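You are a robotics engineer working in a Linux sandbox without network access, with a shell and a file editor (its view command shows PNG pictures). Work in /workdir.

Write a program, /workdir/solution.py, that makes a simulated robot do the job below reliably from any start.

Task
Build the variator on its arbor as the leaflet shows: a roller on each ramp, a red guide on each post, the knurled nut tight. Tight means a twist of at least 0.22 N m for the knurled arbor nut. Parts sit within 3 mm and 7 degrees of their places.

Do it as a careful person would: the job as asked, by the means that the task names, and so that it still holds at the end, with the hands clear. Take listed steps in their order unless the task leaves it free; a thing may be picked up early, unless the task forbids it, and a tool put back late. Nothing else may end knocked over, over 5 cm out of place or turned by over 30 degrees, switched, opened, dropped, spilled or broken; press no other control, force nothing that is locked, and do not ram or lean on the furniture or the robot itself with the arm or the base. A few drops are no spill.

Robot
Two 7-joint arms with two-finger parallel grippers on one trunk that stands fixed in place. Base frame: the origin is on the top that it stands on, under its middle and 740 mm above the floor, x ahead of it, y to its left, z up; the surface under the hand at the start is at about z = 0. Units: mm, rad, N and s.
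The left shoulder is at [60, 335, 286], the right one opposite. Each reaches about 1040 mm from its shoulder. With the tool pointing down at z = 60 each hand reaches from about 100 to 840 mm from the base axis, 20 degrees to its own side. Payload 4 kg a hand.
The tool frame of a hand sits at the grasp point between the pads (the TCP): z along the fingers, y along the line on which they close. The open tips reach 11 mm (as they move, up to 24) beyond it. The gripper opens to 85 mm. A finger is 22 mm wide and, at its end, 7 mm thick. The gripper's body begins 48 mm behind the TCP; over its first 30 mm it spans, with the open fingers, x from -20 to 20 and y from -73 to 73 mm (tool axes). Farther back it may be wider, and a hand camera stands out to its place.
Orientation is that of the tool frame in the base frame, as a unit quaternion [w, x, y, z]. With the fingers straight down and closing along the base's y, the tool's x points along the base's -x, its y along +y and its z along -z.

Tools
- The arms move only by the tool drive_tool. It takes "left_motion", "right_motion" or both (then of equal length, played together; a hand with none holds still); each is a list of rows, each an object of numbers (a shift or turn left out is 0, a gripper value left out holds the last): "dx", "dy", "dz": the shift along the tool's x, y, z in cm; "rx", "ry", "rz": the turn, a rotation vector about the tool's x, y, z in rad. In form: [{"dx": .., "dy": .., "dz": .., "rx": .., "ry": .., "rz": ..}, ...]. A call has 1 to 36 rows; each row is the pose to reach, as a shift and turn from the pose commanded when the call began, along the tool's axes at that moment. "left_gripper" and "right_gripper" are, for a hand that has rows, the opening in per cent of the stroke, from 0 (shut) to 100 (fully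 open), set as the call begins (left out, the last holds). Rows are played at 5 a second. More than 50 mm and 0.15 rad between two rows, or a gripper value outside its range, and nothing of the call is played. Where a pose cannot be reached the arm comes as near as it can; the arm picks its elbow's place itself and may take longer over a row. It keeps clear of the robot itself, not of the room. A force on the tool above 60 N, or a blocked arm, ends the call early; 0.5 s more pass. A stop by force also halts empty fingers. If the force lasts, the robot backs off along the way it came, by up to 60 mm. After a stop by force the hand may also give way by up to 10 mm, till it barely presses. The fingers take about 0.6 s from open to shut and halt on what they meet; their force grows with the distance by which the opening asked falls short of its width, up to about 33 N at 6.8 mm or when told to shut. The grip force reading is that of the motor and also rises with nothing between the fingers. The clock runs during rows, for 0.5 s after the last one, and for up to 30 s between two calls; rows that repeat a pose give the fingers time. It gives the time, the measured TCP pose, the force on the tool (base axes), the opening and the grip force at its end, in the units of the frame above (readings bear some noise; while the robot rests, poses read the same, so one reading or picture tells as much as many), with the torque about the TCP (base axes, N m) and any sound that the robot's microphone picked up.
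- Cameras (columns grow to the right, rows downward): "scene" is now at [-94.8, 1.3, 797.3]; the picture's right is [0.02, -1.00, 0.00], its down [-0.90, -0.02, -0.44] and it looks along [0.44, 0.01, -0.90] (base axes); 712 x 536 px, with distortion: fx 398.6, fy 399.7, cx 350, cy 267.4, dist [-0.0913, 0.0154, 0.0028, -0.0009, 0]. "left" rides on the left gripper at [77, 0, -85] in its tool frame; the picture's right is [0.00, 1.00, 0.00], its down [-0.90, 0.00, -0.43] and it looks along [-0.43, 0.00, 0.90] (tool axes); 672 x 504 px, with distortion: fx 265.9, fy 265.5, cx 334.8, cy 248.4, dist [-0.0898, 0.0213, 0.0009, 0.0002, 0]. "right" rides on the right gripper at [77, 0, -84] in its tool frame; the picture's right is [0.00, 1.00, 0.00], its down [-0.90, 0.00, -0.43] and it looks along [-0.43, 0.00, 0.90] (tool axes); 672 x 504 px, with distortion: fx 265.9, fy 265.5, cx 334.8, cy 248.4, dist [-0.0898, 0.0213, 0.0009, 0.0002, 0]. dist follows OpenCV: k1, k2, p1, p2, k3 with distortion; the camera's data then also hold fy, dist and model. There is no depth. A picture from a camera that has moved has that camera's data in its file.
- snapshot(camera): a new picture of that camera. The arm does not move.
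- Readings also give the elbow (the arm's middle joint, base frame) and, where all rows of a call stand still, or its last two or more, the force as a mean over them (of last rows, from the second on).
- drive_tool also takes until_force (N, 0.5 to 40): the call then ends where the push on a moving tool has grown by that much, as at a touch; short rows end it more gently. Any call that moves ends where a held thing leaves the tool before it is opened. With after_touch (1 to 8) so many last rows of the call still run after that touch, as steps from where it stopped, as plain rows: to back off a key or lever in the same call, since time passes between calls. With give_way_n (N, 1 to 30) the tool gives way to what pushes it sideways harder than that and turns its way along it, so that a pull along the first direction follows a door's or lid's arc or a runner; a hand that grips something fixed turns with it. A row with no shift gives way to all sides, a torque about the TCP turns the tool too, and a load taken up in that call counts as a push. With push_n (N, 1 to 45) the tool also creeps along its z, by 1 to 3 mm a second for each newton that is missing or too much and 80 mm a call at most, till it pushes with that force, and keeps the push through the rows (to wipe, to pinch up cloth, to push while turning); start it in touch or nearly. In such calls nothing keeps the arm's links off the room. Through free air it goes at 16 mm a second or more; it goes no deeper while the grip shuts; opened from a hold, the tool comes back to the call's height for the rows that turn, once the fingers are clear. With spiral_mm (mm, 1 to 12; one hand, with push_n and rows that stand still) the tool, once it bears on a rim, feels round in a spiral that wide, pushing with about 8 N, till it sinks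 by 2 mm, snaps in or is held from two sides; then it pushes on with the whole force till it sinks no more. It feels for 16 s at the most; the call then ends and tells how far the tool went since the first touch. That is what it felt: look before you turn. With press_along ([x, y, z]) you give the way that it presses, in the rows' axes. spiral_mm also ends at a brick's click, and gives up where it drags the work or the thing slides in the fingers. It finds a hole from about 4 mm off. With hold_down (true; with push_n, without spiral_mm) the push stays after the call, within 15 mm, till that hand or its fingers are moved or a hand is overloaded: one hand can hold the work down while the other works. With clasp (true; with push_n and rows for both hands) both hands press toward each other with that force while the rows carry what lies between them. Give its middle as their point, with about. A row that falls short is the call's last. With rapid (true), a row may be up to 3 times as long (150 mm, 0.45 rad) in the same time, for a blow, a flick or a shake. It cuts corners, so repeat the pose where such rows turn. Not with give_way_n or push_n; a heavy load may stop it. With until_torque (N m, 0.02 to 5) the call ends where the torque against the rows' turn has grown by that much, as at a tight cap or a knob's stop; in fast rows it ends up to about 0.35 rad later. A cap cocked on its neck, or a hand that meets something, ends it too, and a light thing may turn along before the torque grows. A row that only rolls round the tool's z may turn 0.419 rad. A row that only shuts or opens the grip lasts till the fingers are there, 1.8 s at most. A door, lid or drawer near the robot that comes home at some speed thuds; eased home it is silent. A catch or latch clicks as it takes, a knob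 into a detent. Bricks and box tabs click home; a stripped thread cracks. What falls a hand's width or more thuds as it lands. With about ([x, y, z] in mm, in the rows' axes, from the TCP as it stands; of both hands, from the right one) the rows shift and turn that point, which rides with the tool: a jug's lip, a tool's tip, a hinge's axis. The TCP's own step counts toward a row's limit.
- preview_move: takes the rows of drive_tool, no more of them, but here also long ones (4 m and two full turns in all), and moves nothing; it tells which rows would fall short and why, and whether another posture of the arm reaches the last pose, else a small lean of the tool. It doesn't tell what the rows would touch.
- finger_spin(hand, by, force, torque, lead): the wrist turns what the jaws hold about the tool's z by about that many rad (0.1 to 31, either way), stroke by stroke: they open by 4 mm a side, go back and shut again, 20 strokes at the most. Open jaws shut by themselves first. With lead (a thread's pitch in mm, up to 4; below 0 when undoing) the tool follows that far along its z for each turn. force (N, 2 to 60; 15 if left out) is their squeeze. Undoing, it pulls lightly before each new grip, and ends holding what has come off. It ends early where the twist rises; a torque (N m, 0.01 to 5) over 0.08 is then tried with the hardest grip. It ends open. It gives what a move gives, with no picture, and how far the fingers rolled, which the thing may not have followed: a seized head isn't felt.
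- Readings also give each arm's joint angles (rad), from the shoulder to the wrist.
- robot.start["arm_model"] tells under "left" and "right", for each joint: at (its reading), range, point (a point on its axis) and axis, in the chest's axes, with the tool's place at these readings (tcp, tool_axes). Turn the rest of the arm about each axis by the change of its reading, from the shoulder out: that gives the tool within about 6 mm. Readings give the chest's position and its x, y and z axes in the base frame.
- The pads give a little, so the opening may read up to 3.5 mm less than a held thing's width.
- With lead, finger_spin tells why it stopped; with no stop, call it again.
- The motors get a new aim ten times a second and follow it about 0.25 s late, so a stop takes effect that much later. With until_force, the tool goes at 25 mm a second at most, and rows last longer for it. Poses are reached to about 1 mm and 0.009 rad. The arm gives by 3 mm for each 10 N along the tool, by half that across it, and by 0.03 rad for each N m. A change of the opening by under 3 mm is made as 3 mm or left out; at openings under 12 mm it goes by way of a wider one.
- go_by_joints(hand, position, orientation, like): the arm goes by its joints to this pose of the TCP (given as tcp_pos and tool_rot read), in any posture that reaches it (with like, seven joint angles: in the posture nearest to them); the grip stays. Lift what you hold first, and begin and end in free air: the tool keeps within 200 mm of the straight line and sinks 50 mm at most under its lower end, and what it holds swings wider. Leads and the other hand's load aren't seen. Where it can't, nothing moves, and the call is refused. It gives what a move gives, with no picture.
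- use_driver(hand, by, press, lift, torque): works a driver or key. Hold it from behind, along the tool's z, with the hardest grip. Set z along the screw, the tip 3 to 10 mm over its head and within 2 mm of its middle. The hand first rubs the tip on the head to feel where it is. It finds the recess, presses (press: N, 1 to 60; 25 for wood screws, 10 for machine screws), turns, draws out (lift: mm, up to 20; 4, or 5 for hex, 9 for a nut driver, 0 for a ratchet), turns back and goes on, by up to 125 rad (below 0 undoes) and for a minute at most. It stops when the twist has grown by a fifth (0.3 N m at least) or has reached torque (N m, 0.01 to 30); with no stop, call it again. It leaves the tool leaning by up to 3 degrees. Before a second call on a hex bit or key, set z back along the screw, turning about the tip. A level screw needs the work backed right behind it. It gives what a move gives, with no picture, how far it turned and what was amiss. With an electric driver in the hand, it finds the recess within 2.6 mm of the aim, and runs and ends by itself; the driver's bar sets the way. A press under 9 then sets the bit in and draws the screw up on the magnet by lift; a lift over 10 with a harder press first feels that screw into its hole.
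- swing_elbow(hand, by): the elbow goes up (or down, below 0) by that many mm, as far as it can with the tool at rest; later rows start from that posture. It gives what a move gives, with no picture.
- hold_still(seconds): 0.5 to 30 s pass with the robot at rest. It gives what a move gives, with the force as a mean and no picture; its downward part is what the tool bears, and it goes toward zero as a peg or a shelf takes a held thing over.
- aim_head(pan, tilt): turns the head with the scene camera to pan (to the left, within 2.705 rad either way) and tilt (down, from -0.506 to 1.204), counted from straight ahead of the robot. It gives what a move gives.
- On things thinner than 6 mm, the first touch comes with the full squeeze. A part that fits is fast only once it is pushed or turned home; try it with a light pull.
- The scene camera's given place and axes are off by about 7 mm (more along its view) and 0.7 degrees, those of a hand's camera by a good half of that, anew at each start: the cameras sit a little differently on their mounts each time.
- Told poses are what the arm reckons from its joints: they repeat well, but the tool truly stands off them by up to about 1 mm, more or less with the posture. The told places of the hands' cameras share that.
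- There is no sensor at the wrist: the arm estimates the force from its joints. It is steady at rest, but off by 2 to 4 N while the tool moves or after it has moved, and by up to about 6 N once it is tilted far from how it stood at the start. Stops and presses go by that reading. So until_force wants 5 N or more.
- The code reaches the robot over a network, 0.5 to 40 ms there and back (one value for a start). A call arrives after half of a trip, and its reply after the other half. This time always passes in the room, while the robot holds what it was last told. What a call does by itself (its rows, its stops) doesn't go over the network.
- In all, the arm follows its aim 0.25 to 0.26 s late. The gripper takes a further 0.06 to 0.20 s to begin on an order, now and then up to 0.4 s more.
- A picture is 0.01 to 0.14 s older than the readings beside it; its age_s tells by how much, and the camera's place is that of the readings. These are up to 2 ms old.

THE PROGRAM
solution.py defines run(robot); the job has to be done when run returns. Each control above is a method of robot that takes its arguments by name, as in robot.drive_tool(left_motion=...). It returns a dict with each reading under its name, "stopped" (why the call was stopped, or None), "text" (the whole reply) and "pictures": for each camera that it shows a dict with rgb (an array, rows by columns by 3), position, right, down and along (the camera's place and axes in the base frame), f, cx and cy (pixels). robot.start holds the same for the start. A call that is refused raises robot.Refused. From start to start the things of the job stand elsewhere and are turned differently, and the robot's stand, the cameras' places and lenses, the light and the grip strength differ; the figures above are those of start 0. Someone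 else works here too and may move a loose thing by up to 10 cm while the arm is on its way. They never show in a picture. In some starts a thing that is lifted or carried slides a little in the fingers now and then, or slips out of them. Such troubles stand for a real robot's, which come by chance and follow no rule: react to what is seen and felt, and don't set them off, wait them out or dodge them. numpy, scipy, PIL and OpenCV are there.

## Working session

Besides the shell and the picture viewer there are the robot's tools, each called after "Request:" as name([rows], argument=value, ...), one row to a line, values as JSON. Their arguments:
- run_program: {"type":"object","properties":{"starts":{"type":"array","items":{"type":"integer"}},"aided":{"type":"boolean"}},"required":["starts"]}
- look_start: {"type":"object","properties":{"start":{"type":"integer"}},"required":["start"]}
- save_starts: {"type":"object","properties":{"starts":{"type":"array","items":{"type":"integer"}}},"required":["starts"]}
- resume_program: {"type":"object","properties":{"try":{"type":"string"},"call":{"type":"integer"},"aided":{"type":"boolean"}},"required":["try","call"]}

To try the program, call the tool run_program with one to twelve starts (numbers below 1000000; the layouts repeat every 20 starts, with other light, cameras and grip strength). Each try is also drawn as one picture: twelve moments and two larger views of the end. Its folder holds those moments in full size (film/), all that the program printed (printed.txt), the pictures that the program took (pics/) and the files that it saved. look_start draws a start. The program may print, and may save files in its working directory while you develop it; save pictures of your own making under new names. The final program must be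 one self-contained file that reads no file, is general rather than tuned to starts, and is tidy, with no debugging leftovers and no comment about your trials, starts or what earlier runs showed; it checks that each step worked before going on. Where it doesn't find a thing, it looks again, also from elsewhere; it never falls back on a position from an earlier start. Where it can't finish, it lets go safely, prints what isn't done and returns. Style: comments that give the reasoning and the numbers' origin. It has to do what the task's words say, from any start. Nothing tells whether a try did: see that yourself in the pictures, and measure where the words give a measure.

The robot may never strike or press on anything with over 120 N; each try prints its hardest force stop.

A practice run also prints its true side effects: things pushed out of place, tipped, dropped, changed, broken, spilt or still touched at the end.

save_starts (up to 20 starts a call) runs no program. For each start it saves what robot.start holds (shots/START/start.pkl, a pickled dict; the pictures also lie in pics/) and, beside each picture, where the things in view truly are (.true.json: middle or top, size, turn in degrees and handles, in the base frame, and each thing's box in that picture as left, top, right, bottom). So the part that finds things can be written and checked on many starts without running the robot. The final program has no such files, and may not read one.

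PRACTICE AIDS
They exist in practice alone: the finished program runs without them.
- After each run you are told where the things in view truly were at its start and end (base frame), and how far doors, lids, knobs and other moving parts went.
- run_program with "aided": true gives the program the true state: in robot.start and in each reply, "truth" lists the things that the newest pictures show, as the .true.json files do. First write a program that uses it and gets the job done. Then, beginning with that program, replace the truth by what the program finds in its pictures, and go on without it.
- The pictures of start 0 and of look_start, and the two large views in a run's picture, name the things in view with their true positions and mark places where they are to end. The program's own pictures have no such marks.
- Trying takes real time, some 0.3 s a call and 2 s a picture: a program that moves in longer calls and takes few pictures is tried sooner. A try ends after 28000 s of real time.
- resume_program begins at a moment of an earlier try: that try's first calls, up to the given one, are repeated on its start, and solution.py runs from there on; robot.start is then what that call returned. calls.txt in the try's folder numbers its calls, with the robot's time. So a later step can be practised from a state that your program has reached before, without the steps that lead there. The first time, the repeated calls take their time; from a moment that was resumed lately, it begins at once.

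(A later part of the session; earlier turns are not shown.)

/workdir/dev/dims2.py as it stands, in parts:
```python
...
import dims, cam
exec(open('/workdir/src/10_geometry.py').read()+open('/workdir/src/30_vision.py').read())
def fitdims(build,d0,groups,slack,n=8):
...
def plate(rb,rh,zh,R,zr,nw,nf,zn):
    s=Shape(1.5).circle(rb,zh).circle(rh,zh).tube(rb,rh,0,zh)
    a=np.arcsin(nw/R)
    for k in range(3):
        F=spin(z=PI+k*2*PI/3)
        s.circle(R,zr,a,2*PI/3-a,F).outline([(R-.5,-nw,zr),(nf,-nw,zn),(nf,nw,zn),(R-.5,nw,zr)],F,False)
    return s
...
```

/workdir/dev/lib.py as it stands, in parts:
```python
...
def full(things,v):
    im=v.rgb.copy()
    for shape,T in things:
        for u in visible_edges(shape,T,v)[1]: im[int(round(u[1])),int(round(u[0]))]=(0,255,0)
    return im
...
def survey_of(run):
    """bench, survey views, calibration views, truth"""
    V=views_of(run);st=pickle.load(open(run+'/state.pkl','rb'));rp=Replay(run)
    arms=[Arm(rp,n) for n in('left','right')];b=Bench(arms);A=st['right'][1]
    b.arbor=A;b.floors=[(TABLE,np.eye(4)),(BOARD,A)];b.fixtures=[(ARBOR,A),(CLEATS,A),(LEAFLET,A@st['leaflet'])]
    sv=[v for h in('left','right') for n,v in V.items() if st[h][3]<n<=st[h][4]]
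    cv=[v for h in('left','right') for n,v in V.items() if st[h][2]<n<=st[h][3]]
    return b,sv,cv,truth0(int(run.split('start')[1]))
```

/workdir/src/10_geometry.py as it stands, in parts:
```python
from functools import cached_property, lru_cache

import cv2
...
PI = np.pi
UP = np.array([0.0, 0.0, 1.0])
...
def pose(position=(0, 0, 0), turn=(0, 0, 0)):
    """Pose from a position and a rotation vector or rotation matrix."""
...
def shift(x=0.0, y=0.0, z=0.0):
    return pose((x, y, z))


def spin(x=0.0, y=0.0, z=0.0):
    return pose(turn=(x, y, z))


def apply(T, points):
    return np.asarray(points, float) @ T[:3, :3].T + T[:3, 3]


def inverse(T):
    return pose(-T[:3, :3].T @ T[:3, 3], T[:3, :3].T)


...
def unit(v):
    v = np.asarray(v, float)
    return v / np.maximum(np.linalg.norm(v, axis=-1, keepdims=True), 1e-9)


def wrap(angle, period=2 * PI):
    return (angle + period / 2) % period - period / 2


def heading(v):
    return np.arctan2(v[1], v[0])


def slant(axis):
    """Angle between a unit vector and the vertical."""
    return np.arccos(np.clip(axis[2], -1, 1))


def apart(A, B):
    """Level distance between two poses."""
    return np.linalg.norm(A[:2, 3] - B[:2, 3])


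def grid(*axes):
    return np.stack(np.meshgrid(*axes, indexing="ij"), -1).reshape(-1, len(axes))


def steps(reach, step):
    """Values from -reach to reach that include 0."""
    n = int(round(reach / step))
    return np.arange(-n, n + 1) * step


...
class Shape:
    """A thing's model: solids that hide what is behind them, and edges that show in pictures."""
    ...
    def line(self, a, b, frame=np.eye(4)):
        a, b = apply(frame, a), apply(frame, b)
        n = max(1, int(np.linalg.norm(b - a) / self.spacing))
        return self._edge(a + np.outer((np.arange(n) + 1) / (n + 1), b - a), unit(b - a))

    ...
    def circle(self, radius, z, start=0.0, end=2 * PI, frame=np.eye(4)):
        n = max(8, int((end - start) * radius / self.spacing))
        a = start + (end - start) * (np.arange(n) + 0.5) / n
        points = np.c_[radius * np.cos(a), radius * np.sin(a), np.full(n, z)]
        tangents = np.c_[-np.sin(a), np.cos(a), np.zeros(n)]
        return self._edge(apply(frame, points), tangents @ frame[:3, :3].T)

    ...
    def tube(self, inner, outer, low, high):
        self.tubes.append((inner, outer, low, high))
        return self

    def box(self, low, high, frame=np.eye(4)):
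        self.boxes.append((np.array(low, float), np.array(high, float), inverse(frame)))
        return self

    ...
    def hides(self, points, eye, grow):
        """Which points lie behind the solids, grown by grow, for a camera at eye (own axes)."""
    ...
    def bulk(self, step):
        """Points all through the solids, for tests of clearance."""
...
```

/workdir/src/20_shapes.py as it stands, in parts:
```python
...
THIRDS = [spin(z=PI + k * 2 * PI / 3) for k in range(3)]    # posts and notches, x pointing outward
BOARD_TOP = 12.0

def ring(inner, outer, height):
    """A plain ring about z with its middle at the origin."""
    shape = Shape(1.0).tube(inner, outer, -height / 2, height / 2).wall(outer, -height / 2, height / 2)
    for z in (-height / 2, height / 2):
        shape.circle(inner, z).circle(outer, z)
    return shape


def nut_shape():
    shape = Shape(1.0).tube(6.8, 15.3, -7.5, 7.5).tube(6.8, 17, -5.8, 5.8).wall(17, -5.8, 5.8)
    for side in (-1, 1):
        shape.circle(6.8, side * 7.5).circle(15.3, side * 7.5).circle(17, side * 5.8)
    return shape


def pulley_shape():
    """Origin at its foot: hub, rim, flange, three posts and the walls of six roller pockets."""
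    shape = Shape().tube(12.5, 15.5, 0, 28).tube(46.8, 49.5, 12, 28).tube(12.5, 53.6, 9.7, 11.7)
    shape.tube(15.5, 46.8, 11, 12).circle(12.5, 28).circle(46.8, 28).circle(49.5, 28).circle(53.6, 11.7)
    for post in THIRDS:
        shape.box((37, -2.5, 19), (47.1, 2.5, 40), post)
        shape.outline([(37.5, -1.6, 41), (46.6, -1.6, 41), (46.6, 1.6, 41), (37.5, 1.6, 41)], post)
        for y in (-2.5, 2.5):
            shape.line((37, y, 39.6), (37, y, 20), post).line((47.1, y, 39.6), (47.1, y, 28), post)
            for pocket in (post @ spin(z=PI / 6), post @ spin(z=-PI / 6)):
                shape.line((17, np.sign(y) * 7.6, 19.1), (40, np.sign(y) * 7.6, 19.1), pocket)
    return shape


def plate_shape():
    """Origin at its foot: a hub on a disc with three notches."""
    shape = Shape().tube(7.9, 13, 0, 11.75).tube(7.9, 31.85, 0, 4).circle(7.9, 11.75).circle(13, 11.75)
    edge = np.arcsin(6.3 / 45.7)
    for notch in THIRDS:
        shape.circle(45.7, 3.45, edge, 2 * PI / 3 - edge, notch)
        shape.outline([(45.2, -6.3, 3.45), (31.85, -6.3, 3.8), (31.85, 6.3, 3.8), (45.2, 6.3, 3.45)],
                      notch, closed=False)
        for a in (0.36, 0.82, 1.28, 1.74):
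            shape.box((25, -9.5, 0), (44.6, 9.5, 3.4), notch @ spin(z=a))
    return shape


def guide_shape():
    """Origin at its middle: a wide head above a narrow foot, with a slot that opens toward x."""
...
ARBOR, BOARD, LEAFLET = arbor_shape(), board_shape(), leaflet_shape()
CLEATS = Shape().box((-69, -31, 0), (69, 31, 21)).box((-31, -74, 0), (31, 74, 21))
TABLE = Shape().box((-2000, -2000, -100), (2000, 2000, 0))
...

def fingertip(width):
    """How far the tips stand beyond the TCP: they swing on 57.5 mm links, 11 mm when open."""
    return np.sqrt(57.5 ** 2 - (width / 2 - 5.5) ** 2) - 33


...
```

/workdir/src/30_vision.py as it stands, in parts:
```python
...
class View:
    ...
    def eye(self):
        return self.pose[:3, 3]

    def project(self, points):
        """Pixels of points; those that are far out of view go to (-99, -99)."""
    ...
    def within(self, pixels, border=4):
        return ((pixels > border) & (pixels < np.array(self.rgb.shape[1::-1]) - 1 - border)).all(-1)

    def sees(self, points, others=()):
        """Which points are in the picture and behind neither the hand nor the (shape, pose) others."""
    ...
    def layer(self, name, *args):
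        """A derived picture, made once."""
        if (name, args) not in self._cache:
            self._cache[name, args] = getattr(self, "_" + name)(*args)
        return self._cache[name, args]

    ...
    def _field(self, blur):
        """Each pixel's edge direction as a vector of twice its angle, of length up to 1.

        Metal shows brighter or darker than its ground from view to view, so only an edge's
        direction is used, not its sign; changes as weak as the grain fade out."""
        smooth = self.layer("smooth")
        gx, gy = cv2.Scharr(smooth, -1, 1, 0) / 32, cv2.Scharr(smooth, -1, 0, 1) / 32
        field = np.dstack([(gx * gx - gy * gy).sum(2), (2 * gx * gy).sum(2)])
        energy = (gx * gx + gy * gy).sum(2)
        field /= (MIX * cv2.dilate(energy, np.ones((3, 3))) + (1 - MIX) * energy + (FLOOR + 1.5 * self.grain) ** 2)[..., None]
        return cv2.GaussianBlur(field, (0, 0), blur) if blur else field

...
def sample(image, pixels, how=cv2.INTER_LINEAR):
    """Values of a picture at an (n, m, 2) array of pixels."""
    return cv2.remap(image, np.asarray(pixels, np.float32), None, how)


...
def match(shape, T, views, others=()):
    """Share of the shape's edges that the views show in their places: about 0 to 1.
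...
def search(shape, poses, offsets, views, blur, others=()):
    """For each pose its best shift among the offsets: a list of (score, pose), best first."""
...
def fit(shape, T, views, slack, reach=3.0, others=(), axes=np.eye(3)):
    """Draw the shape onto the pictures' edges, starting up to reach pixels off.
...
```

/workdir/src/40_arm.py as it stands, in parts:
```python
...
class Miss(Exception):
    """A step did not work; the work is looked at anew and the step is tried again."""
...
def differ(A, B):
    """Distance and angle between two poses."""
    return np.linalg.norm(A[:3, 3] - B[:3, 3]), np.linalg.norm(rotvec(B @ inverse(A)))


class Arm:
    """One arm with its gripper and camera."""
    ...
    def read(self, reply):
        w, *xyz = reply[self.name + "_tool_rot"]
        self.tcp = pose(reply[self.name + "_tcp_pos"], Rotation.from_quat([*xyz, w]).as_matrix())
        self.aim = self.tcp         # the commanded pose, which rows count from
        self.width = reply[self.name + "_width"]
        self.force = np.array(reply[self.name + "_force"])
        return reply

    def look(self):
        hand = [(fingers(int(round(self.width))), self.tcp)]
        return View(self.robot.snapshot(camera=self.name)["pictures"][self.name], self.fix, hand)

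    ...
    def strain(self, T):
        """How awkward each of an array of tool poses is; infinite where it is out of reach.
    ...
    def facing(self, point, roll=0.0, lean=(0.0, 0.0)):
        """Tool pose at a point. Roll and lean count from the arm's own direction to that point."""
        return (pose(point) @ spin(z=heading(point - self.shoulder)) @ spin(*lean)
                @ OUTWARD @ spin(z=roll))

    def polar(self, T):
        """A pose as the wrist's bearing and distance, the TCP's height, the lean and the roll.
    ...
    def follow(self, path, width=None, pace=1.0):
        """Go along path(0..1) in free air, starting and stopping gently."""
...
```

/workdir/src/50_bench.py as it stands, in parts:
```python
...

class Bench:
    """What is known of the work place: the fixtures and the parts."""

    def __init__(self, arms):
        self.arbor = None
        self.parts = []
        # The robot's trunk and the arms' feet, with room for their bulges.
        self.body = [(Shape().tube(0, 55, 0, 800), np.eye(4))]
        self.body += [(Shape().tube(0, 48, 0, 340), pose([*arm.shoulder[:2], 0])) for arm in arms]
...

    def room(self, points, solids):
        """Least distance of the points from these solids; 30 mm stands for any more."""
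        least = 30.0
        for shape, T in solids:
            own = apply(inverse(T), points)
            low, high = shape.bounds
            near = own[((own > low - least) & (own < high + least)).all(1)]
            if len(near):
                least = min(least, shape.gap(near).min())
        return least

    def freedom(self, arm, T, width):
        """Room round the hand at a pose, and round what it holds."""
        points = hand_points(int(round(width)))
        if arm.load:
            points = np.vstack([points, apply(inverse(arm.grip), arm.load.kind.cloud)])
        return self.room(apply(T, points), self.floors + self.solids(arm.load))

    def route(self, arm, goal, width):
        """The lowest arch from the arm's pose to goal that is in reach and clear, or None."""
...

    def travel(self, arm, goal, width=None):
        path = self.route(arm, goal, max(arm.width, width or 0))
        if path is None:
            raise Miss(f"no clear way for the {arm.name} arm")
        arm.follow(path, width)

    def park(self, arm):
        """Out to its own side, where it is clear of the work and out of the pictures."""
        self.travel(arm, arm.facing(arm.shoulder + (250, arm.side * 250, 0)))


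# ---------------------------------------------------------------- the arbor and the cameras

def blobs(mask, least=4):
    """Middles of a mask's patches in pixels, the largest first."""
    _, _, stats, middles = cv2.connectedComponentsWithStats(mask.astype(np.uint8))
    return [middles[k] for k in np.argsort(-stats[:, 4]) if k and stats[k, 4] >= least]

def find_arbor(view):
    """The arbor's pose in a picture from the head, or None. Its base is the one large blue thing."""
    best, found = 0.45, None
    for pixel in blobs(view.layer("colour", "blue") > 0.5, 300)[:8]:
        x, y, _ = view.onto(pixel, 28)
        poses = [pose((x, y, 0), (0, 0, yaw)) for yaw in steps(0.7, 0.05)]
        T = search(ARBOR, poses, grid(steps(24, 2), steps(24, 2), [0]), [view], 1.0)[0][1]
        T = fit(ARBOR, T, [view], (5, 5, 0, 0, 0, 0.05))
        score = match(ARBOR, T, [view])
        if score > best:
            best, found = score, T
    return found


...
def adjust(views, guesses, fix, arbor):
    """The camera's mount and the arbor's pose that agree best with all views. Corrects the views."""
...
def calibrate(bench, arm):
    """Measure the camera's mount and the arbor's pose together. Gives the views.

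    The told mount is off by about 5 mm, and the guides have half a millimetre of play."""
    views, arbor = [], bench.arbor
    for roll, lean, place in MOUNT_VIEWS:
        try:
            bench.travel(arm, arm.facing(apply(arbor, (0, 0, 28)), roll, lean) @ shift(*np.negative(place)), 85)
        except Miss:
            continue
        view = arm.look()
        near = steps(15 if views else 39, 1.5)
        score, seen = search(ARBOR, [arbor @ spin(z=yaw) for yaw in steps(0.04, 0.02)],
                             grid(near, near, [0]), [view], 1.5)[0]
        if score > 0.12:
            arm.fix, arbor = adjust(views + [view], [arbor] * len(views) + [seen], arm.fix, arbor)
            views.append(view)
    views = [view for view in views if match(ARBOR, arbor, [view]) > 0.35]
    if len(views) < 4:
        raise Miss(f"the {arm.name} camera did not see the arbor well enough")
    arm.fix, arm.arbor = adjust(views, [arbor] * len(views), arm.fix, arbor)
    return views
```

```bash
cd /workdir && python - <<'E'
import re
def sub(f,a,b):
    s=open(f).read(); assert a in s,(f,a); open(f,'w').write(s.replace(a,b))
sub('src/30_vision.py','''        energy = (gx * gx + gy * gy).sum(2)
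        field /= (MIX * cv2.dilate(energy, np.ones((3, 3))) + (1 - MIX) * energy + (FLOOR + 1.5 * self.grain) ** 2)[..., None]
''','''        field /= ((gx * gx + gy * gy).sum(2) + (3 + 1.5 * self.grain) ** 2)[..., None]
''')
sub('src/20_shapes.py','''    for post in THIRDS:
        shape.box((37''','''    for pocket in SIXTHS:
        for y in (-7.6, 7.6):
            shape.line((17, y, 19.1), (40, y, 19.1), pocket)
        shape.box((21, 7.6, 12), (44, 12.1, 19.1), pocket).box((21, -12.1, 12), (44, -7.6, 19.1), pocket)
    for post in THIRDS:
        shape.box((37''')
sub('src/20_shapes.py','''            for pocket in (post @ spin(z=PI / 6), post @ spin(z=-PI / 6)):
                shape.line((17, np.sign(y) * 7.6, 19.1), (40, np.sign(y) * 7.6, 19.1), pocket)
''','')
sub('src/20_shapes.py','BOARD_TOP = 12.0','SIXTHS = [spin(z=PI / 6 + k * PI / 3) for k in range(6)]    # roller pockets, likewise\nBOARD_TOP = 12.0')
sub('src/20_shapes.py','.tube(7.9, 31.85, 0, 4).circle(7.9, 11.75).circle(13, 11.75)','.tube(7.9, 22, 0, 4.9).tube(7.9, 31.85, 0, 3.8)\n    shape.circle(7.9, 11.75).circle(13, 11.75)')
sub('src/10_geometry.py','from functools import cached_property, lru_cache','from functools import cached_property, lru_cache\nfrom itertools import product')
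sub('src/10_geometry.py','''    return np.arccos(np.clip(axis[2], -1, 1))''','''    return np.arccos(np.clip(axis[..., 2], -1, 1))''')
s=open('src/50_bench.py').read()
a=s.index('class Bench:');b=s.index('    def room(self')
s=s[:a]+'''class Part:
    def __init__(self, kind):
        self.kind = kind
        self.pose = None        # where it was last seen or put
        self.fitted = False     # seen in its seat
        self.staged = 0         # times that it was set down to be gripped anew


class Bench:
    """What is known of the work place, and the ways of the arms through it."""

    def __init__(self, robot):
        self.arms = [Arm(robot, name) for name in ("left", "right")]
        self.active = None      # the arm that is not parked
        self.parts = [Part(kind) for kind in ORDER for _ in range(kind.count)]
        # The robot's trunk and the arms' feet.
        self.body = [(Shape().tube(0, 55, 0, 800), np.eye(4))]
        self.body += [(Shape().tube(0, 48, 0, 340), pose([*arm.shoulder[:2], 0])) for arm in self.arms]
        self.arbor = self.board = self.leaflet = None
        self.stands = []        # pegs and chocks, which stay when their parts are taken

    def of(self, kind):
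        return [part for part in self.parts if part.kind is kind]

    @property
    def floors(self):
        return [(TABLE, np.eye(4))] + [(BOARD, self.board)] * (self.board is not None)

    @property
    def screens(self):
        """The tall things that no part can lie on."""
        return self.body + [(LEAFLET, self.leaflet)] * (self.leaflet is not None)

    def solids(self, but=None):
        """(shape, pose) of all that stands on the table or the board, but for one part."""
        things = [(ARBOR, self.arbor), (CLEATS, self.arbor)]
        things += [(part.kind.shape, part.pose) for part in self.parts if part is not but]
        return self.screens + [thing for thing in things if thing[1] is not None]

    def floor(self, points):
        """Height of what a part would lie on there: table, board, arbor base, pulley or plate."""
        heights = np.full(points.shape[:-1], self.board[2, 3])
        for (low, high, _), T in ((BOARD.boxes[0], self.board), (ARBOR.boxes[0], self.arbor)):
            p = apply(inverse(T), points)[..., :2]
            heights[((p > low[:2]) & (p < high[:2])).all(-1)] = T[2, 3] + high[2]
        for part, top in zip(self.of(PULLEY) + self.of(PLATE), (12.0, 3.5)):
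            if part.fitted:
                heights[np.linalg.norm(points[..., :2] - part.pose[:2, 3], axis=-1) < 48] = part.pose[2, 3] + top
        return heights

'''+s[b:]
a=s.index('    def travel(self');b=s.index('# ---------------------------------------------------------------- the arbor and')
s=s[:a]+'''    def travel(self, arm, goal, width=None):
        """Take an arm to goal; one arm works at a time, so the other is parked first."""
        if self.active not in (None, arm):
            self.park(self.active)
        self.active = arm
        path = self.route(arm, goal, max(arm.width, width or 0))
        if path is None:
            raise Miss(f"no clear way for the {arm.name} arm")
        arm.follow(path, width)

    def park(self, arm):
        """Out to its own side, where it is clear of the work and out of the pictures."""
        self.travel(arm, arm.facing(arm.shoulder + (250, arm.side * 250, 0)))
        self.active = None


'''+s[b:]
s=s.replace("    arm.fix, arm.arbor = adjust(views, [arbor] * len(views), arm.fix, arbor)\n    return views\n","    arm.fix, bench.arbor = adjust(views, [arbor] * len(views), arm.fix, arbor)\n")
s=s.replace("Measure the camera's mount and the arbor's pose together. Gives the views.","Measure a hand camera's mount and the arbor's pose together.")
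s=s.replace("best, found = 0.45, None","best, found = 0.4, None")
open('src/50_bench.py','w').write(s)
E
cat > src/25_kinds.py <<'E'


# ---------------------------------------------------------------- kinds of parts

OUTWARD = spin(x=PI)        # a tool with its fingers down and its camera toward x
UPRIGHT, ON_EDGE = np.eye(4), spin(y=PI / 2)


def yaws(count, period=2 * PI):
    return [spin(z=period * k / count) for k in range(count)]


def tilts(*rings):
    """Turns that tip z by each (angle, number of directions)."""
    return [T @ spin(y=angle) for angle, count in rings for T in yaws(count)]


def grips(width, height, frames, lean, depths, offsets=(0,)):
    """Ways to hold a part: (tool pose in its axes, width, cost).

    The pads close along a frame's y on a point of the part's axis at this height. The tool leans
    about y by up to lean, the tips pass the point by a depth, and the pads may sit to one side."""
    return [(shift(z=height) @ frame @ spin(y=tip) @ OUTWARD @ shift(offset, 0, depth - fingertip(width)),
             width, 0.5 * depths.index(depth) + 0.08 * abs(offset) + 0.2 * abs(wrap(tip, PI / 2)))
            for frame, tip, depth, offset in product(frames, steps(lean, PI / 12), depths, offsets)]


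class Kind:
    """What is common to all parts of one sort."""

    def __init__(self, name, shape, holds, rests=(UPRIGHT,), askew=(), twins=(), colour=None, count=1, drop=0.0):
        self.name, self.shape, self.colour, self.count = name, shape, colour, count
        self.holds = holds
        self.drop = drop        # how far above its seat it may be let go, where the fingers reach no lower
        self.rests = rests      # the ways it lies on a level top; the first is the way it is fitted
        self.round = not shape.boxes
        # Turns of a part that leans on something, and turns that leave it looking the same.
        self.askew = askew or tilts((0.35, 6), (0.7, 12), (1.1, 16), (PI / 2, 24))
        self.twins = np.array(twins or [flip @ T for flip in (UPRIGHT, spin(y=PI)) for T in yaws(24)])
        self.cloud = shape.bulk(4.0)
        self.radius = np.hypot(*self.cloud[:, :2].T).max()
        self.middle = np.mean(shape.bounds, axis=0) * UP

    def lying(self, turn, point):
        """Its pose when it is turned so and rests on a level top at point."""
        return pose(point) @ shift(z=-apply(turn, self.cloud)[:, 2].min()) @ turn

    def turns(self, thorough):
        """Turns to try on pictures; they lie 15 degrees apart about the vertical."""
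        if self.round:
            return [UPRIGHT] + self.askew if thorough else [UPRIGHT] + tilts((PI / 2, 24))[:12] * (len(self.rests) > 1)
        about = yaws(24 // len(self.twins), 2 * PI / len(self.twins))
        return [T @ rest for rest in self.rests for T in about] + self.askew * thorough

    def tidy(self, T):
        """The same pose of a round part, written with its z upward and its y level."""
        if not self.round:
            return T
        axis = T[:3, 2] * (1 if T[2, 2] >= 0 else -1)
        return pose(T[:3, 3]) @ spin(z=heading(axis)) @ spin(y=slant(axis))


ACROSS, BY_ENDS, BY_HUB = [UPRIGHT], [spin(x=PI / 2)], yaws(8, 2 * PI / 3)
SIDES = (0, -4, 4)
LEANING_DISC = [lean @ T for lean in tilts((0.2, 6), (0.45, 10)) for T in yaws(10, 2 * PI / 3)]

SPACER = Kind("spacer", ring(7.8, 18, 5), grips(36, 0, ACROSS, 0.8, (3.5, 1.7, 0), SIDES + (-8, 8)),
              colour="yellow", drop=6)
BOSS = Kind("drive boss", ring(8, 12, 33),
            grips(24, 3, ACROSS, PI / 2, (5, 2, -1), SIDES) + grips(33, 0, BY_ENDS, 0, (6, 3), SIDES),
            rests=(UPRIGHT, ON_EDGE))
PULLEY = Kind("pulley", pulley_shape(), grips(31, 24, BY_HUB, 0.5, (3.6, 1.0, -1.2)),
              askew=LEANING_DISC, twins=yaws(3))
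# In the pulley the fingers have to stay above the hub, so a roller is taken by the top of its ends.
ROLLER = Kind("roller", ring(3, 9, 14),
              grips(14, 0, BY_ENDS, 0, (-2.5, -4, 2), SIDES) + grips(18, 0, ACROSS, PI / 2, (4, 1, -1), SIDES),
              rests=(ON_EDGE, UPRIGHT), colour="yellow", count=6, drop=7.5)
PLATE = Kind("ramp plate", plate_shape(), grips(26, 9, BY_HUB, 0.3, (3.2, 0.4)),
             askew=LEANING_DISC, twins=yaws(3))
# A guide may lie on any of its six faces; on its side it may also tip onto its foot by 24 degrees.
GUIDE = Kind("guide", guide_shape(),
             grips(18, 4.25, yaws(2), PI, (3.2, 0.5), SIDES)
             + grips(12, 0, [spin(z=PI / 2), spin(z=-PI / 2)], PI, (4, 1.5, -1), SIDES)
             + grips(17, 0, [spin(x=PI / 2), spin(x=-PI / 2)], PI, (4, 1.5, -1), SIDES),
             rests=(UPRIGHT, spin(y=PI / 2), spin(y=-PI / 2), spin(x=PI / 2), spin(x=-PI / 2),
                    spin(x=1.15), spin(x=-1.15), spin(x=PI)),
             askew=[lean @ T for T in yaws(15)
                    for lean in tilts((0.4, 7), (0.8, 12), (1.2, 15), (1.6, 16), (2.0, 15), (2.4, 11), (2.8, 6))],
             twins=yaws(1), colour="red", count=3, drop=1.5)
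WASHER = Kind("washer", ring(6.6, 15, 3), grips(30, 0, ACROSS, 0.8, (3, 0.8, -0.5), SIDES + (-8, 8)), drop=4)
NUT = Kind("nut", nut_shape(), grips(34, 0, ACROSS, PI / 2, (5.5, 2.5, 0), SIDES + (-8, 8)),
           rests=(UPRIGHT, ON_EDGE))
ORDER = [SPACER, BOSS, PULLEY, ROLLER, PLATE, GUIDE, WASHER, NUT]       # as the leaflet lists them
E
sed -i '/^OUTWARD = spin(x=PI)  /d' src/40_arm.py
cat > src/60_finding.py <<'E'


# ---------------------------------------------------------------- finding parts

SEEN = 0.27     # true parts match by 0.35 to 0.8, other things by under 0.2


def identify(bench, part, poses, views, reach, rise):
    """The best pose of a part in the views, near one of poses: up to reach beside, rise above or below.

    Gives (match, pose)."""
    kind, others = part.kind, bench.solids(part)
    spot = poses[0][:3, 3]
    pixel = min(np.linalg.norm(view.eye - spot) / view.focal[0] for view in views)      # in mm
    step = max(2 * pixel, reach / 8)
    offsets = grid(steps(reach, step), steps(reach, step), steps(rise, 1.5 * step))
    around = spot + grid(*[steps(1, 0.5)] * 3) * (kind.radius + reach)
    blocking = [(shape, T) for shape, T in others if any(
        shape.hides(apply(inverse(T), around), apply(inverse(T), view.eye), 5).any() for view in views)]
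    best = 0.0, None
    for _, T in search(kind.shape, poses, offsets, views, round(0.6 * step / pixel, 1), blocking)[:6]:
        T = search(kind.shape, [T], grid(*[steps(step, step / 2)] * 3), views, 0.8, blocking)[0][1]
        T = fit(kind.shape, T, views, (2, 2, 2, 0.1, 0.1, 0.1), 3.0, blocking)
        score = match(kind.shape, T, views, blocking)
        # A part seldom leans, so it is taken to lie flat unless that fits clearly worse.
        up = min((T[:3, :3] @ rest[2, :3] for rest in kind.rests), key=slant)
        if kind.round and slant(T[:3, 2]) > 2.5:
            up = -T[:3, 2]
        elif kind.round and abs(T[2, 2]) < 0.3:
            up = unit(UP - T[:3, 2] * T[2, 2])
        if slant(up) < 0.3:
            flat = pose(T[:3, 3], pose(turn=unit(np.cross(up, UP)) * slant(up))[:3, :3] @ T[:3, :3])
            flat = fit(kind.shape, flat, views, (2, 2, 2, 0, 0, 0.1), 2.0, blocking)
            flat_score = match(kind.shape, flat, views, blocking)
            if flat_score > 0.95 * score:
                score, T = max(score, flat_score) + 0.01, flat
        # It can neither sink into other things nor float higher than the 8 mm of a peg.
        if score > best[0] and -2.5 < bench.room(apply(T, kind.cloud), bench.floors + others) < 10.5:
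            best = score, kind.tidy(T)
    return best


class Survey:
    """Views from above, laid together as maps of the bench: of clutter, of red and of yellow."""

    CELL = 3.0

    def __init__(self, bench, views):
        self.bench, self.views = bench, views
        xs, ys = np.arange(0, 800, self.CELL), steps(720, self.CELL)
        self.ground = grid(xs, ys, [0]).reshape(len(xs), len(ys), 3)
        self.ground[..., 2] = bench.floor(self.ground)
        points = self.ground + 10 * UP                  # about the height of a small part's middle
        self.maps = {name: np.zeros(points.shape[:2]) for name in (None, "red", "yellow")}
        weights, self.cover = np.full(points.shape[:2], 1e-3), np.zeros(points.shape[:2])
        for view in views:
            pixels, distance = view.project(points), np.linalg.norm(points - view.eye, axis=2)
            seen = view.within(pixels) & (distance < 620)
            seen[seen] = view.sees(points[seen], bench.screens)
            seen = cv2.erode(seen.astype(np.uint8), np.ones((3, 3)))
            # Near views count most: they are sharper and look down more steeply.
            weight = seen * (300 / distance) ** 4
            weights += weight
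            self.cover += seen
            for name, total in self.maps.items():
                total += weight * sample(view.layer("colour", name) if name else view.layer("clutter"), pixels)
        for total in self.maps.values():
            total /= weights

    def sightings(self, part):
        """Where the views may show this part, apart from the known ones: (match, pose), best first."""
        kind, bench = part.kind, self.bench
        level = cv2.GaussianBlur(self.maps[kind.colour], (0, 0), 0.45 * kind.radius / self.CELL)
        peaks = (level == maximum_filter(level, 5)) & (level > 0.07) & (self.cover >= 2)
        spots = self.ground[peaks][np.argsort(-level[peaks])]
        for other in bench.parts:
            if other is not part and other.pose is not None and (not other.fitted or other.kind is kind):
                spots = spots[np.hypot(*(spots - other.pose[:3, 3]).T[:2]) > other.kind.radius]
        found = []
        for spot in spots[:4 if kind.radius > 30 else 10]:
            around = spot + grid(steps(12, 12), steps(12, 12), [12])
            views = [view for view in self.views if view.sees(around, bench.screens).mean() > 0.7]
            views = sorted(views, key=lambda view: np.linalg.norm(view.eye - spot))[:4]
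            if len(views) >= 2:
                # At the board's edge it may lie on the table or the board; on that, also on a peg.
                spot[2] = 10 if spot[2] < 20 else spot[2] + 5
                poses = [kind.lying(turn, spot) for turn in kind.turns(kind.round and not kind.colour)]
                score, T = identify(bench, part, poses, views, 9 if kind.colour else 18, 11)
                if score > 0.6 * SEEN:
                    found.append((score, T))
        return sorted(found, key=lambda r: -r[0])

    def free_spots(self):
        """Bare level places on the table or the board, within good reach, to set a part down."""
        size = np.ones((23, 23))                        # 69 mm: a small part and the fingers round it
        height = self.ground[..., 2]
        bare = (cv2.dilate(height, size) == cv2.erode(height, size)) & (height < 20) & (self.cover >= 2)
        clutter = cv2.dilate(self.maps[None], size) + np.where(bare, 0, 9)
        order = np.argsort(clutter[::6, ::6].ravel())[:(clutter[::6, ::6] < 0.16).sum()]
        return self.ground[::6, ::6].reshape(-1, 3)[order]


# Bearings from an arm's foot (toward its own side) and distances of the views from above.
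SURVEY_ROUNDS = [[(-1.2, 300), (-0.72, 430), (-0.35, 300), (0.05, 430), (0.55, 320)],
                 [(-1.35, 360), (-0.95, 500), (-0.55, 350), (-0.2, 560), (0.15, 320), (0.45, 560), (1.0, 380)]]


class Finder:
    """Looks for parts: first where they are thought to be, then round there, then everywhere."""

    def __init__(self, bench):
        self.bench = bench
        self.survey = None
        self.rounds = 0

    def overview(self, arm):
        views = []
        for bearing, distance in SURVEY_ROUNDS[self.rounds % 2]:
            point = apply(pose(arm.shoulder * (1, 1, 0), (0, 0, arm.side * bearing)), (distance, 0, 220))
            try:
                self.bench.travel(arm, arm.facing(point), 85)
            except Miss:
                continue
            views.append(arm.look())
        return views

    def take_stock(self, views):
        """Find all loose parts anew. The plainest kinds go first, and so rule out their places."""
        self.survey, self.rounds = Survey(self.bench, views), self.rounds + 1
        for part in self.bench.parts:
            part.pose = part.pose if part.fitted else None
        for kind in (PULLEY, PLATE, GUIDE, SPACER, ROLLER, WASHER, NUT, BOSS):
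            missing = [part for part in self.bench.of(kind) if not part.fitted]
            for score, T in self.survey.sightings(missing[0]) if missing else ():
                known = [part.pose for part in self.bench.of(kind) if part.pose is not None]
                if missing and score > SEEN and all(apart(T, other) > kind.radius for other in known):
                    missing.pop().pose = T

    def close_ups(self, point, part, scale=1.0, avoid=None):
        """Three views of a point from different sides, by whichever arm gets there best."""
        bench, options = self.bench, []
        around, solids = point + grid(*[steps(8, 8)] * 2, [4]), bench.solids(part)
        for arm, roll, lean, far in product(bench.arms, steps(2.1, 0.7), ((0, 0), (0, 0.35), (0, 0.7), (0, -0.3)),
                                            (65, 95, 130)):
            T = arm.facing(point, roll, lean)
            poses = np.array([T @ shift(-x * scale, -y * scale, -far * scale) for x, y in ((25, 55), (75, 0), (25, -55))])
            cost = (arm.strain(poses).max() + (arm is not bench.active) + far / 40 + 1.5 * abs(lean[1])
                    + 0.15 * abs(roll - arm.polar(arm.aim)[5]) + min(arm.strain(T[None])[0], 1.5))
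            if avoid is not None:
                cost += 3 * max(0, 1.3 - differ(avoid, T)[1])
            if cost < np.inf:
                options.append((cost, arm, poses))
        rated = []
        for cost, arm, poses in sorted(options, key=lambda option: option[0]):
            if len(rated) < 12 and all(bench.freedom(arm, T, 85) > 14 for T in poses):
                hidden = np.mean([np.any([shape.hides(apply(inverse(S), around), apply(inverse(S) @ T, CAMERA), -1)
                                          for shape, S in solids], axis=0) for T in poses])
                rated.append((cost + 4 * hidden, arm, poses))
        for _, arm, poses in sorted(rated, key=lambda option: option[0])[:4]:
            views = []
            try:
                for T in sorted((poses, poses[::-1]), key=lambda order: apart(order[0], arm.aim))[0]:
                    bench.travel(arm, T, 85)
                    views.append(arm.look())
                return views
            except Miss:
                continue
        raise Miss(f"no view of the {part.kind.name}")

    def confirm(self, part, T):
        """Look closely for a part near a pose; note where it is, and tell whether it was there."""
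        kind, middle = part.kind, apply(T, part.kind.middle)
        views = self.close_ups(middle, part)
        for thorough in (False, True):
            poses = [T] + [pose(middle) @ turn @ pose(-kind.middle) for turn in kind.turns(thorough)]
            score, found = identify(self.bench, part, poses, views, 14 if thorough else 6, 8 if thorough else 4)
            if score > (SEEN if thorough else 1.6 * SEEN):
                part.pose, part.match = found, score
                return True
        return False

    def locate(self, part):
        """Make sure of a part's pose, wherever it has got to."""
        last = part.pose
        if last is not None:
            if self.confirm(part, last):
                return
            print(f"The {part.kind.name} is not where it was; looking round there.")
            part.pose = None
            nearby = Survey(self.bench, self.close_ups(last[:3, 3], part, 2.2))
            if any(self.confirm(part, T) for _, T in nearby.sightings(part)[:2]):
                return
        print(f"Looking for the {part.kind.name} all over the bench.")
        arms = sorted(self.bench.arms, key=lambda arm: arm is not self.bench.active)
        self.take_stock([view for arm in arms for view in self.overview(arm)])
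        part.pose = None
        if not any(self.confirm(part, T) for _, T in self.survey.sightings(part)[:4]):
            raise Miss(f"the {part.kind.name} was not found")
E
python - <<'E'
s=open('/workdir/src/20_shapes.py').read()
s=s.replace('''def fingertip(width):''','''CAMERA = np.array([77.0, 0.0, -85.0])


def fingertip(width):''',1)
open('/workdir/src/20_shapes.py','w').write(s)
E
python - <<'E'
s=open('/workdir/dev/lib.py').read()
s=s.replace("""    arms=[Arm(rp,n) for n in('left','right')];b=Bench(arms);A=st['right'][1]
    b.arbor=A;b.floors=[(TABLE,np.eye(4)),(BOARD,A)];b.fixtures=[(ARBOR,A),(CLEATS,A),(LEAFLET,A@st['leaflet'])]""","""    b=Bench(rp);A=st['right'][1]
    b.arbor=b.board=A;b.leaflet=A@st['leaflet']@shift(z=4)""")
open('/workdir/dev/lib.py','w').write(s)
E
cat > /tmp/t5.py <<'E'
exec(open('/workdir/dev/lib.py').read())
import time,glob
for run in sorted(glob.glob('runs/00[89]*'))[int(sys.argv[1])::2]:
    b,sv,cv,T=survey_of(run);t=time.time();F=Finder(b);F.take_stock(sv);o=[]
    for p in b.parts:
        key=p.kind.name.split()[-1]
        if p.pose is None: o.append(key+' MISSING');continue
        c=apply(p.pose,p.kind.middle);x=min([x for x in T if key in x['name']],key=lambda x:np.linalg.norm(c-x['centre']));e=np.linalg.norm(c-x['centre']);ti=np.degrees(slant(p.pose[:3,2]))
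        if e>1.8 or abs(ti-x['tilt'])>4: o.append(f"{key} e{e:.1f} t{ti:.0f}/{x['tilt']}")
    print(run,'%.0fs'%(time.time()-t),o,len(F.survey.free_spots()))
E
(python /tmp/t5.py 0 > /tmp/o0 2>&1 & python /tmp/t5.py 1 > /tmp/o1 2>&1; wait); cat /tmp/o0 /tmp/o1
```

```text
runs/008_start2 62s ['boss e3.5 t90/90', 'nut e2.0 t38/37'] 973
runs/009_start24 63s ['roller MISSING', 'guide e88.7 t66/0', 'nut e2.5 t0/0'] 845
runs/009_start30 61s [] 1005
runs/009_start32 53s ['nut e2.6 t42/38'] 1013
runs/009_start15 70s ['roller MISSING', 'guide e57.7 t90/0', 'nut e1.9 t0/0'] 1091
runs/009_start29 60s ['nut e1.8 t0/0'] 949
runs/009_start31 59s ['spacer e2.6 t0/0', 'guide MISSING', 'washer e2.1 t0/0'] 929
runs/009_start37 53s ['roller e0.3 t85/90'] 1037
```

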